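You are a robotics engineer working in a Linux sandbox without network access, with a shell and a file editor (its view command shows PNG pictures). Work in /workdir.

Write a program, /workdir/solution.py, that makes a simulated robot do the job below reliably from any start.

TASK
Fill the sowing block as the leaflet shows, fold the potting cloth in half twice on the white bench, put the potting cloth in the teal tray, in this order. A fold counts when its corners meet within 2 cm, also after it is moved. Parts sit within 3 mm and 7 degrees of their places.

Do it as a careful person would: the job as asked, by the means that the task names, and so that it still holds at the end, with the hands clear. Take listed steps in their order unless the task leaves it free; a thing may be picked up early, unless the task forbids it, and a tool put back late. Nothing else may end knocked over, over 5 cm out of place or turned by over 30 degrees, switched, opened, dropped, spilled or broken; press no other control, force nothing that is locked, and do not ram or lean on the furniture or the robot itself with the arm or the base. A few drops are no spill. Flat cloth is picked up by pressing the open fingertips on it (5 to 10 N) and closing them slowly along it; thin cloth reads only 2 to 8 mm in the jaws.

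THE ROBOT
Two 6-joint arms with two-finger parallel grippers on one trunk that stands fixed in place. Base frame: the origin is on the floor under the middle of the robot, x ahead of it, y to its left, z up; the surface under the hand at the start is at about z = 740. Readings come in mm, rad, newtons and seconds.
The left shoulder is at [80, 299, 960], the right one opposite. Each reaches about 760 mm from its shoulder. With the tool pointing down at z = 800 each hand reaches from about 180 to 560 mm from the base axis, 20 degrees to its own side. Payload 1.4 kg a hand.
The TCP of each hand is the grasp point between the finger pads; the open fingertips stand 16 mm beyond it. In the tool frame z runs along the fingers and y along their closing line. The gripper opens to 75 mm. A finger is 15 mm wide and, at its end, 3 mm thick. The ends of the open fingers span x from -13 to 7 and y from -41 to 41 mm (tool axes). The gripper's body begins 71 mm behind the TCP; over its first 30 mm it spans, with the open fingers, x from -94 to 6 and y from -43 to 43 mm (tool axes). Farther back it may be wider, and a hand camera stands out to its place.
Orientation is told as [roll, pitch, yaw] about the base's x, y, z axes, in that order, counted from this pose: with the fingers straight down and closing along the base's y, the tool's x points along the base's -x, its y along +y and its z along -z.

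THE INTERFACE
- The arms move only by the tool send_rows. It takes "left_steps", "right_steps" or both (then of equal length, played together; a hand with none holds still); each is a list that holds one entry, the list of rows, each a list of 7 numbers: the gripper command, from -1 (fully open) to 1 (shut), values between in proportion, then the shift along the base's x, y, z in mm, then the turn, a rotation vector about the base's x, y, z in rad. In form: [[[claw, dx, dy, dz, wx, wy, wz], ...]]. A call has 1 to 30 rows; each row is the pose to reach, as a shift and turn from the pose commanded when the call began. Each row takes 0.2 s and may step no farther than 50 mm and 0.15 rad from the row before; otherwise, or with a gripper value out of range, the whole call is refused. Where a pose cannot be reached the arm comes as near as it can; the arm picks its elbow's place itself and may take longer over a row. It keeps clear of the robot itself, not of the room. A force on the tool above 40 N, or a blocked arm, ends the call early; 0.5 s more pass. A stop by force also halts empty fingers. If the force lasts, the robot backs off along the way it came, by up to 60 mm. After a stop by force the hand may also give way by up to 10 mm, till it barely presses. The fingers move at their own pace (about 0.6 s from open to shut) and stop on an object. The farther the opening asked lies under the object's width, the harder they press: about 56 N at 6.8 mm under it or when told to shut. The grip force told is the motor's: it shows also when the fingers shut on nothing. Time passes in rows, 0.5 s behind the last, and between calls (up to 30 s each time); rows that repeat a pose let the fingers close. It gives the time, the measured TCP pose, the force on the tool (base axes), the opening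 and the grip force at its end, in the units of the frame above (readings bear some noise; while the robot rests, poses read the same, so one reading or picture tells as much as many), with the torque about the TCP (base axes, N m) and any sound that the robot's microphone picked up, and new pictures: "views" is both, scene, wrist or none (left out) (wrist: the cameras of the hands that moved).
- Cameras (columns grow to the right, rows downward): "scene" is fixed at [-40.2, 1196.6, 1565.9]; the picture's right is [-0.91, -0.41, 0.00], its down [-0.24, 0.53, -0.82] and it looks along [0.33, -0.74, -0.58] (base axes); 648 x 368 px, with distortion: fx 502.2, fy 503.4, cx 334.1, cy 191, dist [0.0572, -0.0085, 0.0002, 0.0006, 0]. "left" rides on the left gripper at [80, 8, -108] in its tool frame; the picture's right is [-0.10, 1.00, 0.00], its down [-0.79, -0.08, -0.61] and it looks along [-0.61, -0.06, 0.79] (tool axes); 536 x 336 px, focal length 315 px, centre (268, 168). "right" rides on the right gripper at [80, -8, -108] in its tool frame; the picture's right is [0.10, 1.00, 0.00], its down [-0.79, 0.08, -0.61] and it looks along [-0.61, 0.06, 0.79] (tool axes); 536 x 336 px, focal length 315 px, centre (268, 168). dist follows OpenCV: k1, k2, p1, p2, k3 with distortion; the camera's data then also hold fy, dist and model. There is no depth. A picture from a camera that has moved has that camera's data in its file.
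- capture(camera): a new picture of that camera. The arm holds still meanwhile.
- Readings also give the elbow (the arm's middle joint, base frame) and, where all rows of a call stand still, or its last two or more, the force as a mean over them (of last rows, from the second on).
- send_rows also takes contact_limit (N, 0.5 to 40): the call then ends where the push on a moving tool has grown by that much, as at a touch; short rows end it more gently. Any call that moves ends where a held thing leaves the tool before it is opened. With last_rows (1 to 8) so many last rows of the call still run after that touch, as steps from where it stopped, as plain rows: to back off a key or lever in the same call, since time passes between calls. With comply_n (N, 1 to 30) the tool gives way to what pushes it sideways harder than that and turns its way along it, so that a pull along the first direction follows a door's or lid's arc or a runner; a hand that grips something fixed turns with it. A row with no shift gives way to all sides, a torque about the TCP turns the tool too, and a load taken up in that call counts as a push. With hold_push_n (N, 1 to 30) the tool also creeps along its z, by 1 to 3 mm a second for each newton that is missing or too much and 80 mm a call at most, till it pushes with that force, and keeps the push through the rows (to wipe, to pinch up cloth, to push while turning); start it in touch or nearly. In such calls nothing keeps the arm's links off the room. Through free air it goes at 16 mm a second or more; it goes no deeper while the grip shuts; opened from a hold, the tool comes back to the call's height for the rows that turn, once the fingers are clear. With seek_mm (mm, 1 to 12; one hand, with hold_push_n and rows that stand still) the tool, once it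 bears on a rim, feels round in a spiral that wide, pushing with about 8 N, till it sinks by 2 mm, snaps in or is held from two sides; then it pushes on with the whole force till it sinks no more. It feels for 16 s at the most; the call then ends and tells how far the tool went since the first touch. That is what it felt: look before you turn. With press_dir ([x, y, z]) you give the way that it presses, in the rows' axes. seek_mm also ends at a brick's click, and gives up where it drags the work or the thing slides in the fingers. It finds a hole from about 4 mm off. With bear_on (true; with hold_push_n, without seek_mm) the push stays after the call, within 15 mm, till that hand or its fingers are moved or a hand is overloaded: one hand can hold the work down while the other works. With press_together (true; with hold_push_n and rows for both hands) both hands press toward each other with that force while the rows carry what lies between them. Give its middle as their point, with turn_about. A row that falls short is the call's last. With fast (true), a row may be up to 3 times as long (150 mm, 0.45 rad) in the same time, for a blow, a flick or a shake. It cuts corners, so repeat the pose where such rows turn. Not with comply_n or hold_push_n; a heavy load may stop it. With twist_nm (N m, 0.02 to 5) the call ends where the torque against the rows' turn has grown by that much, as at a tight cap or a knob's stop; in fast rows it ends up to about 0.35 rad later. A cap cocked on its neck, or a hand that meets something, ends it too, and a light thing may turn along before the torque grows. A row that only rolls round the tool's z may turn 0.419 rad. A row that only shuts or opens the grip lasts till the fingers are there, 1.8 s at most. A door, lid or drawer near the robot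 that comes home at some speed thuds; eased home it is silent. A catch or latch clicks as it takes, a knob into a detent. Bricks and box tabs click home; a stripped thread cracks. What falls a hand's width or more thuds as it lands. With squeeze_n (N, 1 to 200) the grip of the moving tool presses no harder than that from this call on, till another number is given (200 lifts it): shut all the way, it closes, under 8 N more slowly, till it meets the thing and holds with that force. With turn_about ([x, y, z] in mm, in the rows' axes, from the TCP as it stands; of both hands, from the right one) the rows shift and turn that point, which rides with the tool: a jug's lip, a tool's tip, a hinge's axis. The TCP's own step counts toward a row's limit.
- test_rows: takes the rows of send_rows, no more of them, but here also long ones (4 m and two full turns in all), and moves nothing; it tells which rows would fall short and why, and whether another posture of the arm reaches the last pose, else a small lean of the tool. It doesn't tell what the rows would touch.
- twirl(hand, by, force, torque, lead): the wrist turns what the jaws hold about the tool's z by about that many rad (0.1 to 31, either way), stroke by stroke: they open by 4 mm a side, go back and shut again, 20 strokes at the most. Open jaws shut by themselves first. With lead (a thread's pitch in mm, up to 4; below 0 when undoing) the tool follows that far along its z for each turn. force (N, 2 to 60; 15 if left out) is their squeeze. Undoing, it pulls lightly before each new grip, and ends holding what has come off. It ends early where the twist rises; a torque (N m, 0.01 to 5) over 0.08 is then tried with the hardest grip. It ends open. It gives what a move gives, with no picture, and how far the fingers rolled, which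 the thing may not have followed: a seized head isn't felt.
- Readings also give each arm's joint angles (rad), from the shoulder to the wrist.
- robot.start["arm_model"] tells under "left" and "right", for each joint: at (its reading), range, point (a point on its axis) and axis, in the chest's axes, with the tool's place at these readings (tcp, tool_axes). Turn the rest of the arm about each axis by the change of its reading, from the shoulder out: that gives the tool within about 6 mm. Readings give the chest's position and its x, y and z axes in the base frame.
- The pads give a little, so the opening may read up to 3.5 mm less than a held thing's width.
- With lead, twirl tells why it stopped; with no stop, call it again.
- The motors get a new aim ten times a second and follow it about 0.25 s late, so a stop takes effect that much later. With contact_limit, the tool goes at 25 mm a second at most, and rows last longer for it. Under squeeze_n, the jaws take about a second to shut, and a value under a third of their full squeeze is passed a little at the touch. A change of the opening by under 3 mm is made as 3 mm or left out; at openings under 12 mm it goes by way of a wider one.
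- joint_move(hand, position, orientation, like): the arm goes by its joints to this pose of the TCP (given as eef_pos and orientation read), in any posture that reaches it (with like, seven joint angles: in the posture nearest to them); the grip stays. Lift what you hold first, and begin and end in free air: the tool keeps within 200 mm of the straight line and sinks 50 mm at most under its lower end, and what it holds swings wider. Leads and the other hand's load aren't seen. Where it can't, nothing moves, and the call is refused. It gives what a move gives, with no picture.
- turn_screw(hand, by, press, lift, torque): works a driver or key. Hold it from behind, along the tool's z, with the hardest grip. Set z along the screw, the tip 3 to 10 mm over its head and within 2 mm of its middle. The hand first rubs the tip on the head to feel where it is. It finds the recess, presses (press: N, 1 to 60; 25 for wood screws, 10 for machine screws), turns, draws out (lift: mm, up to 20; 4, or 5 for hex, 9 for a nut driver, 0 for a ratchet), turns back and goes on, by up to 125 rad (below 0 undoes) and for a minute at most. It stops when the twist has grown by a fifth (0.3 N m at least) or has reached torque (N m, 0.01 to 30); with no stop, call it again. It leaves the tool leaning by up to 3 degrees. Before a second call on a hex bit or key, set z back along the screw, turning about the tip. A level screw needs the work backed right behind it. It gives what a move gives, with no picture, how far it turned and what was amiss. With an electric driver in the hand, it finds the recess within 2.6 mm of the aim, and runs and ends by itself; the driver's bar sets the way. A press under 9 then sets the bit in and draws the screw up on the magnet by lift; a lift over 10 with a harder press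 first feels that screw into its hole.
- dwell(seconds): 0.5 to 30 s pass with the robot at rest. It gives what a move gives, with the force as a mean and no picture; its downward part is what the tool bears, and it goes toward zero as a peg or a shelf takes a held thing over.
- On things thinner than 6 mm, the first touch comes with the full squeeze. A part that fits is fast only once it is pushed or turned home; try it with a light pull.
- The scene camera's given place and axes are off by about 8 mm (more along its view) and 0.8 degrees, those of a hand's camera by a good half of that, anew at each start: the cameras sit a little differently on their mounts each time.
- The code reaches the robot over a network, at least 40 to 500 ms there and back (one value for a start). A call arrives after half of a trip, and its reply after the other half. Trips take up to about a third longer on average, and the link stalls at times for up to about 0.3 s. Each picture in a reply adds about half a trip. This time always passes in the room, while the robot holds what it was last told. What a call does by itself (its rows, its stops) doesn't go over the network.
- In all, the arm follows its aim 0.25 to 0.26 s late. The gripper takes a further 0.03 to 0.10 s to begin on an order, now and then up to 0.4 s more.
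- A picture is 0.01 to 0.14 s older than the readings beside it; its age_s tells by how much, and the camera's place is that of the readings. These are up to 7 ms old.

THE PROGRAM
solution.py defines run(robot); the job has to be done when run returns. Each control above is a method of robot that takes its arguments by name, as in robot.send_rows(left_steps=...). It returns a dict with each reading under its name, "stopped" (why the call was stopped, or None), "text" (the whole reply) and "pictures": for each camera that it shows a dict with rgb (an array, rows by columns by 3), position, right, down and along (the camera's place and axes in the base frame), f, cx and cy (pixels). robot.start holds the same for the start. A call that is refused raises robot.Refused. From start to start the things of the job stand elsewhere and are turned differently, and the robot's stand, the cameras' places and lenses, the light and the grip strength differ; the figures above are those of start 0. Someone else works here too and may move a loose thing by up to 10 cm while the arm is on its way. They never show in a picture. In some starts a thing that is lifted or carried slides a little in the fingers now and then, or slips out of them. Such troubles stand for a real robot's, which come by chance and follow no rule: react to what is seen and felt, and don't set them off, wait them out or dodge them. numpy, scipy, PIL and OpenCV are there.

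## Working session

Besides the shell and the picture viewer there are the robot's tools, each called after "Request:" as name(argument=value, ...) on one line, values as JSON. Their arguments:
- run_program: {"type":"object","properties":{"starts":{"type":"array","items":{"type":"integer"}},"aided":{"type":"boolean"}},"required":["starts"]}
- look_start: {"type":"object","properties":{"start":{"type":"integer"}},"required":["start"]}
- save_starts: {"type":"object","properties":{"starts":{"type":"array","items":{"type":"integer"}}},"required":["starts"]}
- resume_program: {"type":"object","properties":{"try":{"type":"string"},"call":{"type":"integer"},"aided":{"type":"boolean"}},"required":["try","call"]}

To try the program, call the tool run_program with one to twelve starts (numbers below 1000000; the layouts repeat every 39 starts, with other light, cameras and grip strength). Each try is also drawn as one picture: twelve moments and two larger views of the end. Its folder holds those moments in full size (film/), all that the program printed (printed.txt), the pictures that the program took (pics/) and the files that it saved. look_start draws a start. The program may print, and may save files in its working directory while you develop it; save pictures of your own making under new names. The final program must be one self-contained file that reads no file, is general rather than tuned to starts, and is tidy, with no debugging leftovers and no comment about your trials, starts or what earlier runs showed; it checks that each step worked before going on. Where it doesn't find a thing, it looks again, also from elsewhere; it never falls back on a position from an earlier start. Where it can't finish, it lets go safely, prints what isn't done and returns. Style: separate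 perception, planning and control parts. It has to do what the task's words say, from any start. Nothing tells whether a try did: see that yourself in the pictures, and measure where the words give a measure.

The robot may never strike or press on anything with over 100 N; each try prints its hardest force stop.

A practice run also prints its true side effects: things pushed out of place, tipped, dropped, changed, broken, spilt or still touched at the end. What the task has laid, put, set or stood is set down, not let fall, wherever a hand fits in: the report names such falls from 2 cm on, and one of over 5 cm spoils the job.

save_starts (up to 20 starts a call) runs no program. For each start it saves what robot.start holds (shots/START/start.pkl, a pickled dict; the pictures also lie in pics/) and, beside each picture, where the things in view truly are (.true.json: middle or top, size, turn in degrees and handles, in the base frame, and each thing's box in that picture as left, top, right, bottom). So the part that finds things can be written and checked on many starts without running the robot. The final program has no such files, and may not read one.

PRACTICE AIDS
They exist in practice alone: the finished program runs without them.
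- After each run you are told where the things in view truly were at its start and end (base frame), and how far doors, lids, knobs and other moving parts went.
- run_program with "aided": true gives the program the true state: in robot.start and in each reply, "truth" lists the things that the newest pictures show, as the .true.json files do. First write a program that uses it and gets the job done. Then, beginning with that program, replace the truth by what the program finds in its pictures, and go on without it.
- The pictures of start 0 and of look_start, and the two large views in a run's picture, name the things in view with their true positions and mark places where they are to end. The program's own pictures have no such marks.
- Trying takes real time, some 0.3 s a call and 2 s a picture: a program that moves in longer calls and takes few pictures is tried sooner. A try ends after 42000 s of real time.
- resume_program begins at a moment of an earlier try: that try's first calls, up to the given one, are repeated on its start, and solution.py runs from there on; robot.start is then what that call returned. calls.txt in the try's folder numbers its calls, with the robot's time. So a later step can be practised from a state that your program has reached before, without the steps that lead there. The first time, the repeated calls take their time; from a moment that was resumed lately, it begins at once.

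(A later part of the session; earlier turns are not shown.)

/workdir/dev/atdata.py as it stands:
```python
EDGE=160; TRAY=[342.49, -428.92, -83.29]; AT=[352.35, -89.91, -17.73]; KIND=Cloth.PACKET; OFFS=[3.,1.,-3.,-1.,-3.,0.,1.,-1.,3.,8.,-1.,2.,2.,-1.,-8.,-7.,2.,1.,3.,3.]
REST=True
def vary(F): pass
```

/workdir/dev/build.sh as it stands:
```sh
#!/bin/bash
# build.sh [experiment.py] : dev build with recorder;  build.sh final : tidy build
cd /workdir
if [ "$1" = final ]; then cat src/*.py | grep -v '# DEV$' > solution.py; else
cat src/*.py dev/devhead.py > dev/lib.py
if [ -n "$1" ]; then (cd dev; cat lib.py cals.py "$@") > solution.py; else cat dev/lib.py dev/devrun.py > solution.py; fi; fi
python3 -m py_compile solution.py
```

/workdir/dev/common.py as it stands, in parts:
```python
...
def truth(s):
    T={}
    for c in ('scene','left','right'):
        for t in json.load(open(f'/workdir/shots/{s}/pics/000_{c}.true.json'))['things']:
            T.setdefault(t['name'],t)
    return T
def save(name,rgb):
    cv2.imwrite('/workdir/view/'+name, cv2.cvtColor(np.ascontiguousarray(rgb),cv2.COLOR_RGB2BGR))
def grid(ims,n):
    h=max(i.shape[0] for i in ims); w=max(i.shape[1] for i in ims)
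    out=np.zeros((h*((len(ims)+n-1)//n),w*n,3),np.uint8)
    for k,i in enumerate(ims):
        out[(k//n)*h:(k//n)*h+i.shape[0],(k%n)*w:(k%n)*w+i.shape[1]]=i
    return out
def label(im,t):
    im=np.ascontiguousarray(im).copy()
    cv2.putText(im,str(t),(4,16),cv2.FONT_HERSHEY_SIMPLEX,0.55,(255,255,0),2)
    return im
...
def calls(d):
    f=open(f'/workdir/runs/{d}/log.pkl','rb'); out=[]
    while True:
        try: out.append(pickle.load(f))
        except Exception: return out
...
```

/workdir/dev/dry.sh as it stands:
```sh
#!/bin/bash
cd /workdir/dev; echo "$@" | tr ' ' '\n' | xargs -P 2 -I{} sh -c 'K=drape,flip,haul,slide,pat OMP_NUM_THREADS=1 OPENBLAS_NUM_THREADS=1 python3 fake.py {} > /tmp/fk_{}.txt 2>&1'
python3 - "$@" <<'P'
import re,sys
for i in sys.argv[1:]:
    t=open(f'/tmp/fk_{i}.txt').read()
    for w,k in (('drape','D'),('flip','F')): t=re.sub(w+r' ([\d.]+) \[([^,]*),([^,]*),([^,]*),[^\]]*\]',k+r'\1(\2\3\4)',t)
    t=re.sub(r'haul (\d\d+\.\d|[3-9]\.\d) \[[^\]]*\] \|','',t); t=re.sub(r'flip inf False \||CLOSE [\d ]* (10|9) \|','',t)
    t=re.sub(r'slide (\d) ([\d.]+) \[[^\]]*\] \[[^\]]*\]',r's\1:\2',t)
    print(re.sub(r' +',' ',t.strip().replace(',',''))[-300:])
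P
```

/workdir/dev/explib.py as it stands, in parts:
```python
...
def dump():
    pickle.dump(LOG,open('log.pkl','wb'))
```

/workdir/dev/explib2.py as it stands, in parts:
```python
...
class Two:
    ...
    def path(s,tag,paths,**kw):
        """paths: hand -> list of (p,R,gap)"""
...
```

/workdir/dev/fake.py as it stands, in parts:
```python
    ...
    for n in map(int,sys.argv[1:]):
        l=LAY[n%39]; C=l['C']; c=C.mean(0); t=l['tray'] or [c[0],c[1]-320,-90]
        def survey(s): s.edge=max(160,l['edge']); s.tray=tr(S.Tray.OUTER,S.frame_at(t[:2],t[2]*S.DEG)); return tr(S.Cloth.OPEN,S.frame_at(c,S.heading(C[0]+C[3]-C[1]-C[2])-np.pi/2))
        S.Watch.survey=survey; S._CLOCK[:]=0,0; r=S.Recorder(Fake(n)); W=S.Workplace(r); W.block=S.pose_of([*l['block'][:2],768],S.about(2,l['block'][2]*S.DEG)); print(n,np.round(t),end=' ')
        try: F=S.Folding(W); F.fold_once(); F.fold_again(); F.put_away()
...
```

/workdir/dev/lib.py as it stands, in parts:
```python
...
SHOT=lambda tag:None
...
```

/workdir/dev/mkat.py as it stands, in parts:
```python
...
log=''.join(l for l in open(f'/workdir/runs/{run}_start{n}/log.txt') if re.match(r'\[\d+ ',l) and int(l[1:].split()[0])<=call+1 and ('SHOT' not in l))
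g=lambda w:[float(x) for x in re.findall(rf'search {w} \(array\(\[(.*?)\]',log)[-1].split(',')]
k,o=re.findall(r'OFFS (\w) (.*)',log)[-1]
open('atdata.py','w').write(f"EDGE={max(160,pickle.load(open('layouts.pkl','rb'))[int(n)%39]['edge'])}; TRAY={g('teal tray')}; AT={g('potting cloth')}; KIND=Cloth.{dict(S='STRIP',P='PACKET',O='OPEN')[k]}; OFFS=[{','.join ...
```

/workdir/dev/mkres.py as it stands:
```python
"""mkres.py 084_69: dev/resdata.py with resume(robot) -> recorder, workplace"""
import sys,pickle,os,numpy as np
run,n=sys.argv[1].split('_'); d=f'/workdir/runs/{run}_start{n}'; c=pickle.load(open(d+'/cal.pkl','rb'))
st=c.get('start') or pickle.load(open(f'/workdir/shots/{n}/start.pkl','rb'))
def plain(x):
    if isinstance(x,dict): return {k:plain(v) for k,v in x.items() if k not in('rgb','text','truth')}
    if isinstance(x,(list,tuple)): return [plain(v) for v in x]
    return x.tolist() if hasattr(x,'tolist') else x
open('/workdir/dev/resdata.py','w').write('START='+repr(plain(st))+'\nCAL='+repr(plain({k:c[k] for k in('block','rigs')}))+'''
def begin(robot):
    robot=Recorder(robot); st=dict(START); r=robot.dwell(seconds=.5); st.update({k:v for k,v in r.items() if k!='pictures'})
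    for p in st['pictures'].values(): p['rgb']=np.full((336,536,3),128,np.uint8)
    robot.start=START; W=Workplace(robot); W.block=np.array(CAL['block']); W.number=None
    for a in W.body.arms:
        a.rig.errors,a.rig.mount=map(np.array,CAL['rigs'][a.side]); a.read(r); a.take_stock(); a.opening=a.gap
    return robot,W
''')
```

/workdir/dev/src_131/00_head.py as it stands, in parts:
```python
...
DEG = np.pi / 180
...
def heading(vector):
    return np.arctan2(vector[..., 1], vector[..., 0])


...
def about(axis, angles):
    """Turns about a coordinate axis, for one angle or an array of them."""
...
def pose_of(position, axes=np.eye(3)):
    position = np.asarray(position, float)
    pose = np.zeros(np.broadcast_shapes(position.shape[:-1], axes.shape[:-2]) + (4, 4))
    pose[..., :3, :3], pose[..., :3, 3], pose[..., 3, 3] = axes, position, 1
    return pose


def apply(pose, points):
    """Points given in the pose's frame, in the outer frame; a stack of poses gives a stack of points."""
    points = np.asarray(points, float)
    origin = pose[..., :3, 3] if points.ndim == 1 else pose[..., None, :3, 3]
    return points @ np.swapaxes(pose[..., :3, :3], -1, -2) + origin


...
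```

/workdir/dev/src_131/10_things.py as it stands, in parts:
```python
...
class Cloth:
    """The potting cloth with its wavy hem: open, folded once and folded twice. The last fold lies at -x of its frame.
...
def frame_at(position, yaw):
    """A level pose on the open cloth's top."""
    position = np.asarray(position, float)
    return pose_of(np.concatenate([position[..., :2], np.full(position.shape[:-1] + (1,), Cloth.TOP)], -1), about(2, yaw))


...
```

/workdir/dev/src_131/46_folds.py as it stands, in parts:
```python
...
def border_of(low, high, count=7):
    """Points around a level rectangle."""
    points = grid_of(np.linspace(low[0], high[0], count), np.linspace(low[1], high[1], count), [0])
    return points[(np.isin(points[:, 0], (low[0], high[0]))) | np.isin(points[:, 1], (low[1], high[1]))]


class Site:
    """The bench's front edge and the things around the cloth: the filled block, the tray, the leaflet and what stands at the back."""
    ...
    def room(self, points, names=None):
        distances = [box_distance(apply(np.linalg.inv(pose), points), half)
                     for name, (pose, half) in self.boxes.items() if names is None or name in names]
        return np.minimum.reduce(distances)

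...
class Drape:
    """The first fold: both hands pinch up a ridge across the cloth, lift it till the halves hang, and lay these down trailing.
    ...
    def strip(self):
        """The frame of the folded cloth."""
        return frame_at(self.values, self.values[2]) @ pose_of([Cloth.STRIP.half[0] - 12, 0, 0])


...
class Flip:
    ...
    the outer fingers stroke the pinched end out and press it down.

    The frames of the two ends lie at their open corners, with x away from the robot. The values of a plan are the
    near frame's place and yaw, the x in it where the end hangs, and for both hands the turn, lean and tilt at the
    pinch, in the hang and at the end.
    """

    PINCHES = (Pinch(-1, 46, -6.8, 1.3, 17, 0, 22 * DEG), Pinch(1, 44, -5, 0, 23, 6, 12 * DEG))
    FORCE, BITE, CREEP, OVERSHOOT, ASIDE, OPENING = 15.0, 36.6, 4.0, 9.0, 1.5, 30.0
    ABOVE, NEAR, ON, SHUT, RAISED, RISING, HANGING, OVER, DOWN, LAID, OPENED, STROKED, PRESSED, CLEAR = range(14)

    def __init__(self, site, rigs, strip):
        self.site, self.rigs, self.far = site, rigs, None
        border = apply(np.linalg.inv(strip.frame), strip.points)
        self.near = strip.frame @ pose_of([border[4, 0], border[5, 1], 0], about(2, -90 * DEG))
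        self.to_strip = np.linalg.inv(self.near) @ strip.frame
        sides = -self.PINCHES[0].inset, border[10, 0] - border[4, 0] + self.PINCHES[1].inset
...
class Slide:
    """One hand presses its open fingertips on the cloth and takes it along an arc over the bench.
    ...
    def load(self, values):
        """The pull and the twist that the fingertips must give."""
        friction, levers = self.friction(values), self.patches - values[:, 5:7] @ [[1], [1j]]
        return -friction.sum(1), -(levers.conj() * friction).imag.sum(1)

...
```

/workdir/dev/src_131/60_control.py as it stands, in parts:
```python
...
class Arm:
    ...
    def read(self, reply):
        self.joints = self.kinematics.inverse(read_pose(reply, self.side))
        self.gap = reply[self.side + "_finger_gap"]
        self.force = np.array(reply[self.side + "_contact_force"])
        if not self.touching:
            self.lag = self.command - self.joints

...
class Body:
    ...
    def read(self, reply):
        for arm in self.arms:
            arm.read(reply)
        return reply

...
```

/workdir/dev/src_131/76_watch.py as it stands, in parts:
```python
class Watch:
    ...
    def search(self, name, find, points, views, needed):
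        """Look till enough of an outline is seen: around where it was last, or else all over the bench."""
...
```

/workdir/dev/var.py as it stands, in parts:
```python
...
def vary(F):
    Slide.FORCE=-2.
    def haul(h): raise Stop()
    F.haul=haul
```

View /workdir/view/a.png

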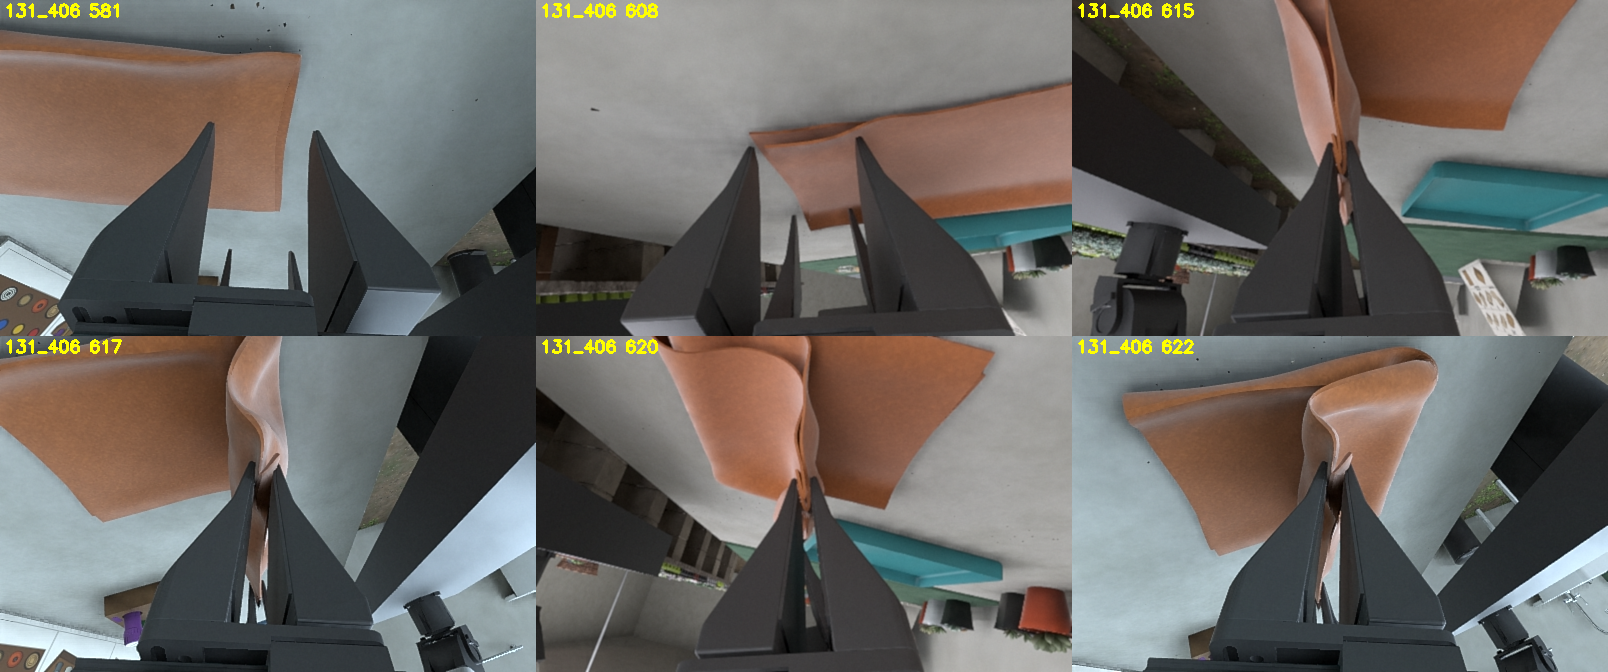

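```bash
cd /workdir/dev; cat > v5.py <<'E'
import sys,re,glob,numpy as np
R=[]
for f in sorted(glob.glob('/workdir/runs/1[0-3]?_start*/log.txt')):
  t=open(f).read()
  a=re.search(r'bite (\S+)\n.*SHOT press \d+ (.*) top',t); b=re.search(r'SHOT pinched \d+ (.*) top \d+ g (\S+) (\S+)',t); c=re.search(r'RESULT P fold .*\| (.*)',t); fl=re.findall(r'flip \S+ \[(.*)\]',t)
  if a and b and c:
    A,B,C=[np.array([p.split(',') for p in x.split()],float) for x in (a[2],b[1],c[1])]; d=(B[2]-B[1])-(A[2]-A[1])
    R.append((float(a[1]),f[14:17]+'_'+f[23:-8],*d[:2].astype(int).tolist(),'g',b[2],'tilt',fl[-1].split(',')[6],'c03',*(B[0]-B[3]).astype(int).tolist(),'c0',*(C[0]-C[1]).astype(int).tolist()))
for r in sorted(R): print(*r)
E
python3 v5.py
```

```text
-1.2 120_346 1 -1 g 4.0 tilt  29 c03 0 1 -4 c0 1 -1
-1.2 131_400 -1 -1 g 7.8 tilt  33 c03 3 10 -29 c0 5 -3
-1.1 119_320 -1 0 g 4.2 tilt  30 c03 1 3 -4 c0 7 -4
-1.1 120_348 0 0 g 3.8 tilt  31 c03 0 -2 -3 c0 6 -6
-1.1 131_409 0 -1 g 4.1 tilt  34 c03 0 -2 -3 c0 9 -7
-1.0 129_356 0 -1 g 4.0 tilt  27 c03 1 1 -4 c0 0 2
-0.9 119_315 0 0 g 4.3 tilt  28 c03 1 2 -3 c0 3 4
-0.9 119_316 -1 0 g 6.5 tilt  29 c03 2 2 -17 c0 -2 -1
-0.9 119_328 0 0 g 3.9 tilt  31 c03 1 4 -4 c0 4 0
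-0.9 131_405 1 0 g 4.3 tilt  23 c03 1 2 -5 c0 1 -3
-0.8 129_350 0 0 g 3.6 tilt  34 c03 1 2 -4 c0 1 -1
-0.8 130_368 0 0 g 4.2 tilt  29 c03 2 4 -3 c0 -1 5
-0.7 131_410 1 0 g 7.0 tilt  29 c03 3 1 -14 c0 1 0
-0.6 120_343 0 0 g 3.8 tilt  29 c03 0 4 -4 c0 3 -10
-0.6 131_408 1 -1 g 4.8 tilt  28 c03 1 5 -3 c0 3 1
-0.5 119_325 1 0 g 4.1 tilt  29 c03 0 5 -3 c0 4 4
-0.5 129_352 0 -1 g 6.1 tilt  29 c03 1 5 -4 c0 2 3
-0.5 130_395 0 -1 g 4.0 tilt  28 c03 0 4 -5 c0 0 2
-0.5 131_402 -1 1 g 3.6 tilt  29 c03 0 -1 -3 c0 2 2
-0.4 119_323 1 -1 g 4.0 tilt  36 c03 1 2 -5 c0 -3 1
-0.4 120_335 0 -1 g 4.5 tilt  28 c03 0 4 -2 c0 2 4
-0.4 120_338 -3 -1 g 3.9 tilt  27 c03 1 2 -4 c0 -3 -3
-0.4 120_345 0 0 g 4.5 tilt  28 c03 1 5 -2 c0 -1 2
-0.3 120_344 -1 -1 g 4.1 tilt  30 c03 0 5 -5 c0 -1 3
-0.3 129_353 -1 0 g 4.0 tilt  30 c03 0 6 -2 c0 5 5
-0.3 129_357 -1 0 g 4.0 tilt  29 c03 1 2 -4 c0 5 -4
-0.2 130_375 1 0 g 4.7 tilt  28 c03 1 4 -4 c0 5 -3
-0.1 129_349 0 0 g 7.8 tilt  28 c03 1 4 -5 c0 2 5
-0.1 129_355 0 -1 g 4.0 tilt  29 c03 0 5 -3 c0 1 5
-0.1 130_396 0 0 g 4.0 tilt  28 c03 1 2 -4 c0 4 2
-0.0 120_347 -1 1 g 4.0 tilt  31 c03 0 4 -3 c0 1 -2
-0.0 129_358 0 1 g 3.5 tilt  30 c03 3 -1 -28 c0 1 4
0.1 119_329 0 -1 g 4.7 tilt  29 c03 0 4 -3 c0 -2 7
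0.1 130_366 1 -1 g 4.2 tilt  27 c03 1 5 -3 c0 2 1
0.1 130_383 0 0 g 3.9 tilt  29 c03 1 2 -4 c0 2 3
0.2 120_336 -1 1 g 4.3 tilt  30 c03 1 3 -5 c0 7 3
0.2 130_390 0 -1 g 4.3 tilt  28 c03 0 6 -4 c0 2 3
0.2 131_412 -1 -1 g 8.0 tilt  29 c03 3 10 -27 c0 3 4
0.3 120_341 -1 -1 g 4.3 tilt  29 c03 1 4 -5 c0 5 5
0.3 129_354 -2 3 g 2.9 tilt  29 c03 3 -1 -29 c0 -2 0
0.3 129_359 -1 0 g 3.8 tilt  30 c03 1 6 -4 c0 4 3
0.3 130_351 -1 -1 g 3.9 tilt  29 c03 1 4 -4 c0 0 2
0.3 130_364 0 0 g 4.2 tilt  29 c03 1 5 -4 c0 0 1
0.4 119_334 -6 5 g 3.8 tilt  29 c03 0 7 -3 c0 -6 10
0.4 120_337 0 0 g 4.8 tilt  28 c03 0 3 -6 c0 1 2
0.5 120_339 0 0 g 4.1 tilt  29 c03 1 4 -5 c0 6 -2
0.6 118_20 1 0 g 3.9 tilt  29 c03 0 4 -5 c0 -1 4
0.6 119_314 0 0 g 4.2 tilt  30 c03 1 5 -4 c0 3 -2
0.6 119_333 0 -1 g 4.4 tilt  30 c03 1 5 -3 c0 0 1
0.6 131_379 0 1 g 8.2 tilt  31 c03 6 0 -19 c0 6 2
0.6 131_404 0 -1 g 4.0 tilt  32 c03 1 1 -5 c0 0 1
0.6 131_413 -1 0 g 4.3 tilt  29 c03 1 2 -2 c0 3 5
0.7 131_401 0 0 g 9.3 tilt  34 c03 3 1 -13 c0 -4 -1
0.9 130_377 -2 1 g 4.1 tilt  26 c03 1 5 -4 c0 -1 -1
1.0 131_406 -7 11 g 5.4 tilt  32 c03 1 2 -5 c0 -14 20
1.2 130_372 0 0 g 3.7 tilt  30 c03 1 2 -5 c0 2 0
```

```bash
cd /workdir/dev; cat p1.py cw.py mkat.py var.py; for n in 400 409 401; do grep -h "SHOT slid" ../runs/131_start$n/log.txt | cut -c1-40| head -2; grep -h "] flip [0-9]" ../runs/131_start$n/log.txt | cut -c1-30; done
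```

```text
def run(robot):
    F=setup(robot); T=F.robot.T; F.workplace.places={}; L,R=F.arms; B=F.body
    F.watch.edge=EDGE; F.watch.tray=Trace(Tray.OUTER,frame_at(TRAY,TRAY[2]*DEG),np.zeros(20))
    F.cloth=Trace(KIND,frame_at(AT,AT[2]*DEG),np.array(OFFS)); vary(F)
    try:
        if KIND is Cloth.STRIP: F.fold_again()
        if REST: F.put_away()
    except Exception: say('RESULT FAILED',traceback.format_exc()[-300:]); SHOT('end')
FARM={16:(309.1,319.4),55:(306.4,332.4),94:(301.1,256.2),133:(279.7,277.1),172:(293.9,264.8),211:(303.7,253.7),250:(324.6,272.0)}
ints=lambda a:' '.join('%d'%round(v) if v==v else '-' for v in np.ravel(a))
def setup(robot):
    global SHOT
    robot,W=begin(robot); F=Folding(W); T=robot.T; F.robot=robot
    F.number=next((k for k,v in FARM.items() if np.abs(np.array(robot.start['left_eef_pos'][:2])-v).max()<1.5),W.number)
    W.places={p:pose_of([*T[p.name]['centre'][:2],BENCH]) for p in PARTS if p.name in T}; init=Site.__init__
    def site(s,*a):
        init(s,*a); s.boxes['block']=(s.boxes['block'][0],np.r_[Block.HALF,15]); s.boxes.update({p.name:(P,np.array([16,16,80])) for p,P in W.places.items() if P[1,3]<260})
    Site.__init__=site
    def shot(tag):
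        W.body.read(robot.dwell(seconds=.5)); robot.capture(camera='scene'); t=T['potting cloth']; C=np.array(t['own_corners']); n=_CLOCK[0]
        if tag in('gathered','pinched','hang','laid','gripped','in','beak','under','over','press','push'):
            for a in W.body.arms: robot.capture(camera=a.side)
        say('SHOT',tag,n,' '.join('%d,%d,%d'%tuple(c-[0,0,740]) for c in C),'top',int(t['top_z']-740),'g',W.left.gap,W.right.gap)
        if tag in('start','slid','fold','tray'):
            c=F.cloth; D=apply(np.linalg.inv(c.frame),C)[:,:2]; kind={Cloth.OPEN:'O',Cloth.STRIP:'S',Cloth.PACKET:'P'}[c.outline]
            d=lambda i,j:np.linalg.norm(C[i]-C[j]); sp=0 if kind=='O' else max(d(0,3),d(1,2)) if kind=='S' else max(d(i,j) for i in range(4) for j in range(4))
            say('RESULT',kind,tag,round(sp),'at',ints(place_of(c.frame)/[1,1,DEG]),'|',' '.join('%d,%d'%tuple(np.round(p)) for p in D)); say('OFFS',kind,' | '.join(map(ints,c.offsets.reshape(4,5))))
    SHOT=shot; return F
def run(robot):
    F=setup(robot); v=dict(V.get(F.number,{})); say('RESULT',v); vary(F,v)
    try: F.fold_once(); F.fold_again(); F.put_away()
    except Exception: say('RESULT FAILED',traceback.format_exc()[-300:]); SHOT('end')
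"""mkat.py 096_126 call: state of the cloth at that call -> atdata.py"""
import sys,re,pickle
run,n=sys.argv[1].split('_'); call=int(sys.argv[2])
log=''.join(l for l in open(f'/workdir/runs/{run}_start{n}/log.txt') if re.match(r'\[\d+ ',l) and int(l[1:].split()[0])<=call+1 and ('SHOT' not in l))
g=lambda w:[float(x) for x in re.findall(rf'search {w} \(array\(\[(.*?)\]',log)[-1].split(',')]
k,o=re.findall(r'OFFS (\w) (.*)',log)[-1]
open('atdata.py','w').write(f"EDGE={max(160,pickle.load(open('layouts.pkl','rb'))[int(n)%39]['edge'])}; TRAY={g('teal tray')}; AT={g('potting cloth')}; KIND=Cloth.{dict(S='STRIP',P='PACKET',O='OPEN')[k]}; OFFS=[{','.join('np.nan' if x=='-' else x+'.' for x in o.replace('|','').split())}]\nREST=True\ndef vary(F): pass\n")
class Stop(Exception): pass
def vary(F):
    Slide.FORCE=-2.
    def haul(h): raise Stop()
    F.haul=haul
[470 690s] SHOT slid 470 296,122,2 297,-
[525 800s] SHOT slid 525 346,10,1 669,-7
[525 800s] flip 0.4 [345, 9, -
[473 857s] SHOT slid 473 347,30,1 670,11
[559 1026s] SHOT slid 559 648,-8,16 638,
[473 857s] flip 0.3 [348, 33, 
[494 787s] SHOT slid 494 368,18,1 686,-4
[572 925s] SHOT slid 572 410,-134,19 407
[494 787s] flip 0.4 [369, 20, 
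```

```bash
cd /workdir/dev; cat > prep.sh <<'E'
#!/bin/bash
# prep.sh RUN_N CALL 'python for vary'
cd /workdir/dev; python3 mkres.py $1; python3 mkat.py $1 $2; printf "REST=${REST:-False}\ndef vary(F):\n    $3\n" > var.py; ./build.sh resdata.py atdata.py var.py cw.py p1.py
E
cat > res.sh <<'E'
#!/bin/bash
d=$(ls -dt /workdir/runs/*/ | head -1); echo $d; grep -h "bite\|SHOT pinched\|RESULT\|SETBACK" $d/log.txt | cut -d' ' -f3- | cut -c1-130
E
chmod +x prep.sh res.sh; ./prep.sh 131_406 573 'Flip.BITE=33.0'
```

```text
(no output)
```

Request:
resume_program(try="131_start406", call=573, aided=true)

```text
start 406: the program ran to its end; ended at 1097 s after 97 calls; force stops 0; side effects: none; picture: runs/132_start406/film.png
truly, at the start (base frame, mm): sowing block middle [499.0, 247.0, 754.0], turned -96.0 degrees; red seed tube middle [197.0, 170.0, 769.0], turned -68.0 degrees; yellow seed tube middle [308.0, 392.0, 769.0], turned 50.0 degrees; blue seed tube middle [356.0, 390.0, 769.0], turned -172.0 degrees; green seed tube middle [210.0, 452.0, 769.0], turned -107.0 degrees; soil tamper middle [307.0, 143.0, 775.0], turned 129.0 degrees; dust blower middle [359.0, 301.0, 782.0], turned -43.0 degrees; leaf brush middle [221.0, 356.0, 781.0], turned 102.0 degrees; dropper bottle middle [277.0, 293.0, 780.0], turned -9.0 degrees; seedling dibber middle [312.0, 219.0, 784.0], turned -116.0 degrees; potting cloth middle [379.0, -95.0, 741.0], its own corners [[187.0, 54.0, 742.0], [221.0, -268.0, 741.0], [562.0, -238.0, 741.0], [528.0, 84.0, 741.0]], 100% lying open; white bench top [498.0, -50.0, 740.0], turned -90.0 degrees; teal tray top [497.0, -458.0, 744.0], turned -101.0 degrees
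truly, at the end (base frame, mm): sowing block middle [499.0, 247.0, 754.0], turned -96.0 degrees; green seed tube middle [524.0, 192.0, 779.0], turned 175.0 degrees; purple seed tube middle [518.0, 141.0, 779.0], turned -159.0 degrees; leaf brush middle [470.0, 250.0, 791.0], turned -44.0 degrees; dropper bottle middle [464.0, 199.0, 790.0], turned -110.0 degrees; seedling dibber middle [458.0, 149.0, 794.0], turned -110.0 degrees; potting cloth middle [379.0, -148.0, 746.0], its own corners [[463.0, -75.0, 760.0], [451.0, -76.0, 741.0], [456.0, -74.0, 743.0], [467.0, -82.0, 758.0]], 26% lying open; white bench top [498.0, -50.0, 740.0], turned -90.0 degrees; teal tray top [497.0, -458.0, 744.0], turned -101.0 degrees
```

```bash
cd /workdir/dev; ./res.sh
```

```text
/workdir/runs/132_start406/
  bite 2.5
  bite -2.8
  bite 2.1
  bite 0.5
SHOT pinched 50 390,-72,19 655,-111,1 660,-109,3 389,-75,25 top 38 g 3.9 4.1
RESULT P fold 24 at 378 -149 -9 | 72,86 61,84 65,86 78,80
```

```bash
cd /workdir/dev; ./prep.sh 131_406 573 'Flip.BITE=35.5'
```

```text
(no output)
```

Request:
resume_program(try="131_start406", call=573, aided=true)

```text
start 406: the program ran to its end; ended at 1066 s after 72 calls; force stops 0; side effects: none; picture: runs/133_start406/film.png
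truly, at the start (base frame, mm): sowing block middle [499.0, 247.0, 754.0], turned -96.0 degrees; red seed tube middle [197.0, 170.0, 769.0], turned -68.0 degrees; yellow seed tube middle [308.0, 392.0, 769.0], turned 50.0 degrees; blue seed tube middle [356.0, 390.0, 769.0], turned -172.0 degrees; green seed tube middle [210.0, 452.0, 769.0], turned -107.0 degrees; soil tamper middle [307.0, 143.0, 775.0], turned 129.0 degrees; dust blower middle [359.0, 301.0, 782.0], turned -43.0 degrees; leaf brush middle [221.0, 356.0, 781.0], turned 102.0 degrees; dropper bottle middle [277.0, 293.0, 780.0], turned -9.0 degrees; seedling dibber middle [312.0, 219.0, 784.0], turned -116.0 degrees; potting cloth middle [379.0, -95.0, 741.0], its own corners [[187.0, 54.0, 742.0], [221.0, -268.0, 741.0], [562.0, -238.0, 741.0], [528.0, 84.0, 741.0]], 100% lying open; white bench top [498.0, -50.0, 740.0], turned -90.0 degrees; teal tray top [497.0, -458.0, 744.0], turned -101.0 degrees
truly, at the end (base frame, mm): sowing block middle [499.0, 247.0, 754.0], turned -96.0 degrees; green seed tube middle [524.0, 192.0, 779.0], turned 175.0 degrees; purple seed tube middle [518.0, 141.0, 779.0], turned -159.0 degrees; leaf brush middle [470.0, 250.0, 791.0], turned -44.0 degrees; dropper bottle middle [464.0, 199.0, 790.0], turned -110.0 degrees; seedling dibber middle [458.0, 149.0, 794.0], turned -110.0 degrees; potting cloth middle [378.0, -142.0, 745.0], its own corners [[457.0, -67.0, 755.0], [458.0, -70.0, 741.0], [460.0, -67.0, 743.0], [463.0, -73.0, 753.0]], 27% lying open; white bench top [498.0, -50.0, 740.0], turned -90.0 degrees; teal tray top [497.0, -458.0, 744.0], turned -101.0 degrees
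```

```bash
cd /workdir/dev; ./res.sh; ./prep.sh 131_401 494 'Flip.BITE=34.5'
```

```text
/workdir/runs/133_start406/
  bite -0.9
SHOT pinched 25 392,-72,20 658,-112,1 662,-110,3 391,-74,24 top 37 g 4.1 8.1
RESULT P fold 14 at 377 -143 -7 | 70,85 72,82 73,85 77,80
```

Request:
resume_program(try="131_start401", call=494, aided=true)

```text
start 401: the program ran to its end; ended at 888 s after 75 calls; force stops 0; side effects: none; picture: runs/134_start401/film.png
truly, at the start (base frame, mm): sowing block middle [598.0, 336.0, 754.0], turned -72.0 degrees; red seed tube middle [437.0, 446.0, 769.0], turned 99.0 degrees; yellow seed tube middle [401.0, 359.0, 769.0], turned -3.0 degrees; blue seed tube middle [552.0, 142.0, 769.0], turned 13.0 degrees; green seed tube middle [464.0, 218.0, 769.0], turned -7.0 degrees; purple seed tube middle [344.0, 147.0, 769.0], turned 26.0 degrees; soil tamper middle [332.0, 318.0, 775.0], turned -93.0 degrees; dust blower middle [287.0, 375.0, 782.0], turned 103.0 degrees; leaf brush middle [390.0, 304.0, 781.0], turned -36.0 degrees; dropper bottle middle [473.0, 120.0, 780.0], turned 164.0 degrees; seedling dibber middle [300.0, 211.0, 784.0], turned 17.0 degrees; potting cloth middle [457.0, -96.0, 741.0], its own corners [[272.0, 62.0, 742.0], [291.0, -261.0, 741.0], [633.0, -247.0, 741.0], [614.0, 76.0, 741.0]], 100% lying open; white bench top [598.0, -50.0, 740.0], turned -90.0 degrees; teal tray top [582.0, -432.0, 744.0], turned -78.0 degrees
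truly, at the end (base frame, mm): sowing block middle [598.0, 336.0, 754.0], turned -72.0 degrees; red seed tube middle [597.0, 442.0, 779.0], turned 93.0 degrees; yellow seed tube middle [612.0, 394.0, 779.0], turned -43.0 degrees; blue seed tube middle [628.0, 346.0, 779.0], turned 35.0 degrees; soil tamper middle [538.0, 424.0, 785.0], turned -33.0 degrees; potting cloth middle [413.0, -69.0, 745.0], its own corners [[495.0, 3.0, 755.0], [494.0, 0.0, 741.0], [499.0, 2.0, 743.0], [500.0, -3.0, 753.0]], 27% lying open; white bench top [598.0, -50.0, 740.0], turned -90.0 degrees; black point tile middle [301.0, 856.0, 766.0], turned -90.0 degrees
```

```bash
cd /workdir/dev; ./res.sh; ./prep.sh 131_409 473 'Flip.BITE=34.5'
```

```text
/workdir/runs/134_start401/
  bite 1.0
SHOT pinched 28 419,5,17 683,-51,1 688,-50,3 418,3,23 top 40 g 4.0 4.3
RESULT P fold 14 at 413 -69 -9 | 69,84 69,81 74,84 75,79
```

Request:
resume_program(try="131_start409", call=473, aided=true)

```text
start 409: the program ran to its end; ended at 972 s after 72 calls; force stops 0; side effects: none; picture: runs/135_start409/film.png
truly, at the start (base frame, mm): sowing block middle [643.0, 310.0, 754.0], turned -115.0 degrees; red seed tube middle [376.0, 455.0, 769.0], turned -39.0 degrees; yellow seed tube middle [581.0, 500.0, 769.0], turned -144.0 degrees; blue seed tube middle [403.0, 367.0, 769.0], turned 50.0 degrees; green seed tube middle [350.0, 283.0, 769.0], turned -101.0 degrees; purple seed tube middle [396.0, 198.0, 769.0], turned -60.0 degrees; soil tamper middle [493.0, 510.0, 775.0], turned 77.0 degrees; dust blower middle [498.0, 388.0, 782.0], turned -178.0 degrees; leaf brush middle [422.0, 255.0, 781.0], turned 124.0 degrees; dropper bottle middle [488.0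, 255.0, 780.0], turned -4.0 degrees; seedling dibber middle [472.0, 313.0, 784.0], turned 42.0 degrees; potting cloth middle [523.0, -50.0, 741.0], its own corners [[351.0, 122.0, 742.0], [344.0, -201.0, 741.0], [687.0, -215.0, 741.0], [694.0, 109.0, 741.0]], 100% lying open; white bench top [648.0, 0.0, 740.0], turned -90.0 degrees; teal tray top [565.0, -404.0, 744.0], turned -120.0 degrees
truly, at the end (base frame, mm): sowing block middle [643.0, 310.0, 754.0], turned -115.0 degrees; red seed tube middle [712.0, 389.0, 779.0], turned -107.0 degrees; yellow seed tube middle [691.0, 343.0, 779.0], turned 170.0 degrees; blue seed tube middle [670.0, 297.0, 779.0], turned 37.0 degrees; green seed tube middle [649.0, 250.0, 779.0], turned -92.0 degrees; purple seed tube middle [628.0, 205.0, 779.0], turned -50.0 degrees; soil tamper middle [658.0, 414.0, 785.0], turned 42.0 degrees; dust blower middle [638.0, 369.0, 792.0], turned -164.0 degrees; leaf brush middle [615.0, 322.0, 791.0], turned 170.0 degrees; dropper bottle middle [595.0, 277.0, 790.0], turned 39.0 degrees; seedling dibber middle [572.0, 230.0, 794.0], turned 29.0 degrees; potting cloth middle [402.0, -59.0, 746.0], its own corners [[480.0, 9.0, 754.0], [483.0, 16.0, 741.0], [487.0, 17.0, 743.0], [482.0, 13.0, 753.0]], 26% lying open; white bench top [648.0, 0.0, 740.0], turned -90.0 degrees; teal tray top [565.0, -404.0, 744.0], turned -120.0 degrees
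```

```bash
cd /workdir/dev; ./res.sh
```

```text
/workdir/runs/135_start409/
  bite 0.3
SHOT pinched 25 404,21,18 665,8,1 669,9,3 404,22,21 top 37 g 4.1 2.4
RESULT P fold 15 at 403 -59 -6 | 70,75 73,83 77,84 72,79
```

```bash
cd /workdir/dev; sed -i 's/= 15.0, 36.6, 4.0, 9.0, 1.5, 30.0/= 15.0, 35.6, 4.0, 9.0, 1.5, 30.0/' ../src/46_folds.py; grep -n "35.6" ../src/46_folds.py; awk '/SHOT slid 610/,/SHOT gripped/' ../runs/131_start410/log.txt | grep -v search | cut -c1-150
```

```text
225:    FORCE, BITE, CREEP, OVERSHOOT, ASIDE, OPENING = 15.0, 35.6, 4.0, 9.0, 1.5, 30.0
[610 1216s] SHOT slid 610 360,7,15 362,8,1 360,13,3 363,12,12 top 28 g 29.7 0.0
[610 1216s] RESULT P slid 14 at 441 -68 90 | 75,81 76,79 81,81 80,78
[610 1216s] OFFS P 2 1 -1 -2 0 | -1 0 -1 3 5 | 1 3 0 -4 -14 | - -3 -1 5 4
[619 1234s] haul 1.5 [441, -68, 90, 0, -1, 8, 6, 37, 21]
[623 1246s]   unmoved 1 21
[624 1248s]    settle [-0.68 -1.17  1.4 ] [ 0.12 -0.06 -0.03]
[625 1250s] SHOT beak 625 360,7,15 362,8,1 360,13,3 363,12,12 top 28 g 29.7 42.0
[627 1255s] SETBACK the fold is not in the fingers
[628 1255s] SHOT setback 627 359,8,14 362,8,1 360,13,3 363,13,12 top 29 g 29.7 0.3
[651 1302s] haul 0.8 [441, -68, 89, 0, -1, 7, 5, 39, 21]
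[655 1313s]   unmoved 1 19
[656 1316s]    settle [0.14 0.1  0.83] [0.12 0.01 0.14]
[657 1317s] SHOT beak 657 359,7,15 362,8,1 360,13,3 363,13,12 top 28 g 29.7 42.0
[659 1322s] SETBACK the fold is not in the fingers
[660 1322s] SHOT setback 659 359,9,14 362,9,1 360,14,3 363,14,12 top 29 g 29.7 0.0
[682 1367s] haul 0.8 [441, -66, 89, 0, -1, 8, 6, 40, 21]
[686 1379s]   unmoved 1 20
[687 1382s]    settle [-1.66  0.44 -0.25] [0.22 0.42 0.1 ]
[688 1384s]    settle [ 0.61 -0.34 -0.77] [ 0.3   0.12 -0.05]
[689 1385s] SHOT beak 689 359,9,15 362,10,1 360,14,3 363,14,12 top 28 g 29.7 42.0
[691 1390s] SETBACK the fold is not in the fingers
[692 1390s] SHOT setback 691 359,12,15 362,13,1 359,18,3 363,18,12 top 28 g 29.7 0.0
[714 1435s] haul 0.8 [441, -62, 89, 0, -1, 8, 6, 40, 21]
[718 1447s]   unmoved 1 20
[719 1450s]    settle [-0.53 -0.68  0.19] [ 0.15 -0.25 -0.11]
[720 1451s] SHOT beak 720 359,12,15 362,13,1 359,18,3 363,18,12 top 28 g 29.7 42.3
[722 1456s] SHOT gripped 722 360,11,15 362,14,1 359,19,3 364,18,13 top 44 g 29.7 4.2
```

```bash
cd /workdir/dev; python3 - <<'E'
from common import *
L=calls('131_start410'); ims=[]
for i in (603,606,610,623,633,636,655,718):
    while L[i][0]!='capture' or L[i][1]['camera']=='scene': i-=1
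    ims.append(label(L[i][2]['pictures'][L[i][1]['camera']]['rgb'][::-1,::-1],i))
save('a.png',grid(ims[:6],3))
E
```

```text
(no output)
```

View /workdir/view/a.png

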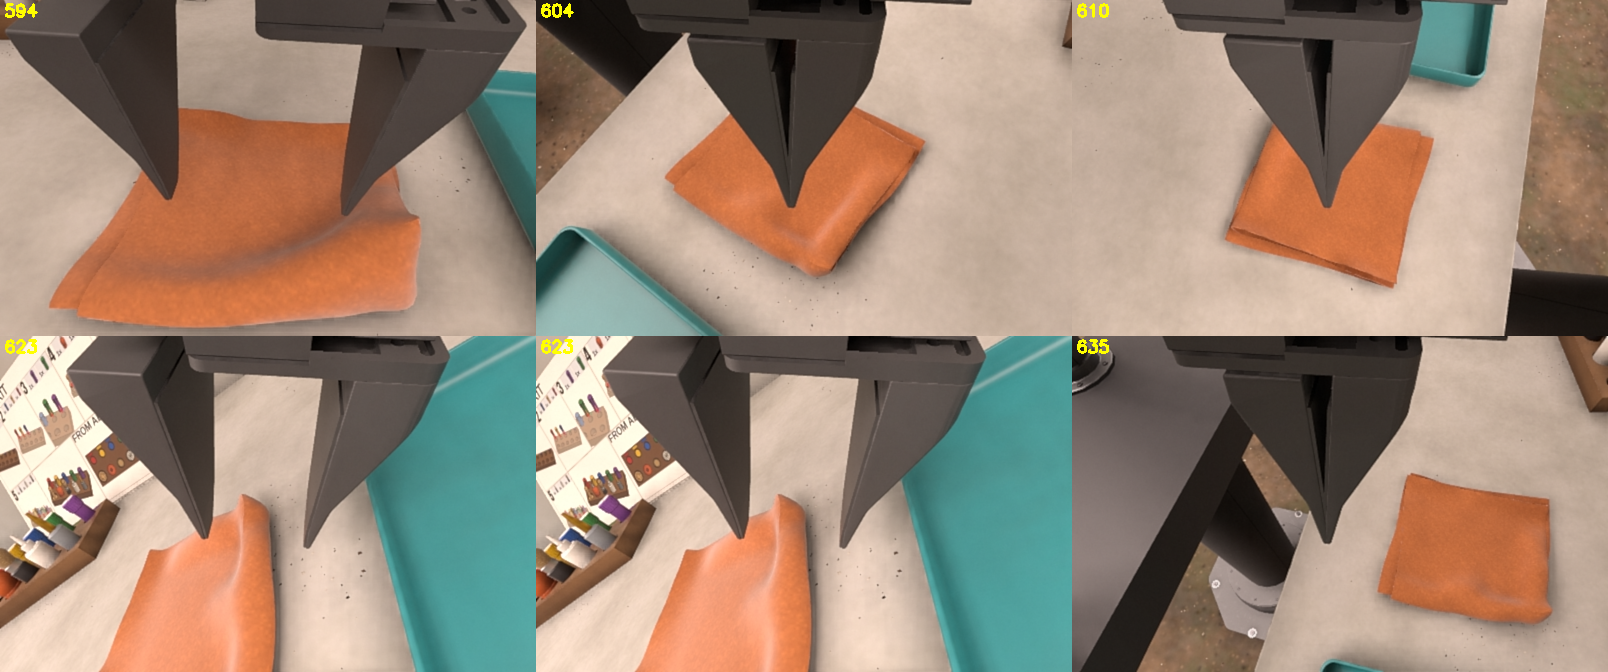

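```bash
cd /workdir; ls runs | grep -E "start(30|69|108|147|186|225|264|303|342|381|1005)$" | tr '\n' ' '; grep -h "SHOT\|RESULT\|slide\|drape\|search teal" runs/129_start381/log.txt | cut -c1-170
```

```text
018_start30 020_start30 024_start30 026_start30 029_start30 030_start30 084_start69 086_start69 087_start69 088_start69 089_start69 090_start69 091_start69 092_start69 093_start69 094_start69 124_start1005 125_start69 126_start69 127_start69 128_start69 129_start381 [463 735s]   search teal tray (array([ 526.13, -366.96,  -91.11]), np.float64(1.0), np.float64(0.9))
[472 748s] SHOT start 472 271,48,2 330,-271,1 667,-215,1 609,104,1 top 8 g 0.0 0.0
[472 748s] RESULT O start 0 at 470 -83 10 | -173,164 -170,-161 172,-164 170,160
[472 748s] drape 0.3 [310, -52, -6, 13, 12, 13, 12, 0, 0, 14, 0, 20, 20]
[472 748s] slide 1 0.6 [463. -49.  10.] [ 460.  -66.    4. -125.   89.   20.    0.    0.]
[492 785s] SHOT slid 492 274,75,2 332,-242,1 652,-211,1 613,109,1 top 15 g 0.0 0.0
[492 785s] RESULT O slid 0 at 465 -68 7 | -173,164 -152,-158 169,-164 168,158
[501 799s]   search teal tray (array([ 518.2 , -349.81,  -94.3 ]), np.float64(1.0), np.float64(3.2))
```

```bash
cd /workdir/dev
cat > mix.py <<'E'
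import pickle,numpy as np,sys,os; from common import *; os.chdir('/tmp'); sys.path.insert(0,'/workdir/dev'); from lib import *
L=pickle.load(open('/workdir/dev/layouts.pkl','rb')); L=[L[i] for i in range(39)]
O=np.array([truth(i)['white bench'][[k for k in ('top','centre') if k in truth(i)['white bench']][0]][:2] for i in range(39)],float)
B=np.array([l['block'] for l in L])-np.c_[O,0*O[:,0]]; T=np.array([l['tray'] for l in L])-np.c_[O,0*O[:,0]]
C=np.array([[*l['C'].mean(0)[:2],heading(l['C'][0]+l['C'][3]-l['C'][1]-l['C'][2])/DEG-90] for l in L])-np.c_[O,0*O[:,0]]
for n,X in (('block',B),('tray',T),('cloth',C)): print(n,X.min(0),X.max(0))
rng=np.random.default_rng(1); out=[]
while len(out)<200:
    o=np.array([rng.choice([498,548,598,648]),rng.choice([-50,0,50]),0]); b,t,c=(X[rng.integers(39,size=3),[0,1,2]]+o for X in (B,T,C))
    S=Site(o[0]-345,pose_of([*b[:2],768],about(2,b[2]*DEG)),pose_of([*t[:2],740],about(2,t[2]*DEG))); f=frame_at(c,c[2]*DEG); h=Cloth.OPEN.half
    if S.room(apply(f,border_of(-h,h,40)),('block','tray')).min()<4: continue
    out.append(dict(block=b,tray=list(t),edge=o[0]-345,C=apply(f,np.c_[h*[[-1,1],[-1,-1],[1,-1],[1,1]],np.zeros(4)])))
pickle.dump(out,open('/workdir/dev/mixed.pkl','wb'))
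E
./build.sh; python3 mix.py
sed -i "s|l=LAY\[n%39\]; C=|l=LAY[n%39] if n<1000 else pickle.load(open('/workdir/dev/mixed.pkl','rb'))[n-1000]; C=|; s|r=S.Recorder(Fake(n))|r=S.Recorder(Fake(n%39))|" fake.py; rm -rf ../__pycache__; (./dry.sh $(seq 1000 1079) > /tmp/mixed.txt 2>&1 &) ; sleep 560; ls /tmp/fk_10*.txt | wc -l
```

```text
block [ -46.  273. -136.] [ 49. 431. 103.]
tray [-179.  -411.  -122.8] [  -1. -315.  -57.]
cloth [-150.25  -52.5    -4.7 ] [-68.75  -9.5   10.39]
42
```

```bash
sleep 570; ls /tmp/fk_10*.txt | wc -l
```

```text
76
```

```bash
sleep 75; cd /workdir/dev; wc -l /tmp/mixed.txt; grep -c FAIL /tmp/mixed.txt; python3 - <<'E'
import re
for l in open('/tmp/mixed.txt'):
    s=[float(x) for x in re.findall(r's\d:([\d.]+)',l)]; last=lambda p:float((re.findall(p,l) or [9])[-1])
    if 'FAIL' in l or 'Error' in l or 'CLOSE' in l or len(s)>5 or max(s+[0])>1.5 or last(r'D([\d.]+)\(')>1.3 or last(r'F([\d.]+)\(')>1.2 or last(r'haul ([\d.]+)')>1.6: print(l.strip())
E
```

```text
0 /tmp/mixed.txt
0
```

```bash
sleep 45; cd /workdir/dev; wc -l /tmp/mixed.txt; cat > mixsum.py <<'E'
import re
for l in open('/tmp/mixed.txt'):
    s=[float(x) for x in re.findall(r's\d:([\d.]+)',l)]; last=lambda p:float((re.findall(p,l) or [9])[-1])
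    if 'FAIL' in l or 'Error' in l or 'CLOSE' in l or len(s)>5 or max(s+[0])>1.5 or last(r'D([\d.]+)\(')>1.3 or last(r'F([\d.]+)\(')>1.2 or last(r'haul ([\d.]+)')>1.6: print(l.strip())
E
python3 mixsum.py
```

```text
80 /tmp/mixed.txt
1008 [ 588. -425. -122.] D2.3(322 -58 1) |s0:0.0 |D2.2(321 -55 1) |s1:0.0 |D0.1(318 -29 0) |s1:1.0 |F1.6(361 50 -16) |s1:0.1 |F0.4(350 36 -4) |s1:0.4 |haul 2.2 [647 -156 49 7 15 24 20 39 20] |s1:0.1 |haul 1.1 [689 -173 60 6 6 11 16 38 23] |294
1039 [ 527. -302. -106.] D0.8(306 43 -3) |s0:1.2 |s1:0.3 |F1.1(280 119 -15) |s1:0.8 |haul 1.4 [562 -41 53 9 12 14 10 39 21] |s1:0.1 |haul 1.8 [593 -57 66 2 3 20 13 37 20] |245
1044 [ 576. -341. -106.] D0.6(304 -2 -1) |s1:0.1 |F0.8(342 112 -16) |s1:0.6 |haul 1.4 [600 -85 56 9 13 23 19 38 20] |s1:0.1 |haul 2.0 [646 -97 68 1 2 20 14 38 20] |222
1058 [ 590. -345. -101.] D0.1(307 -14 0) |s1:0.2 |F0.4(344 99 -16) |s1:0.3 |haul 2.5 [581 -94 58 9 13 28 25 38 19] |s1:0.1 |haul 2.1 [627 -99 68 4 5 26 21 37 21] |218
```

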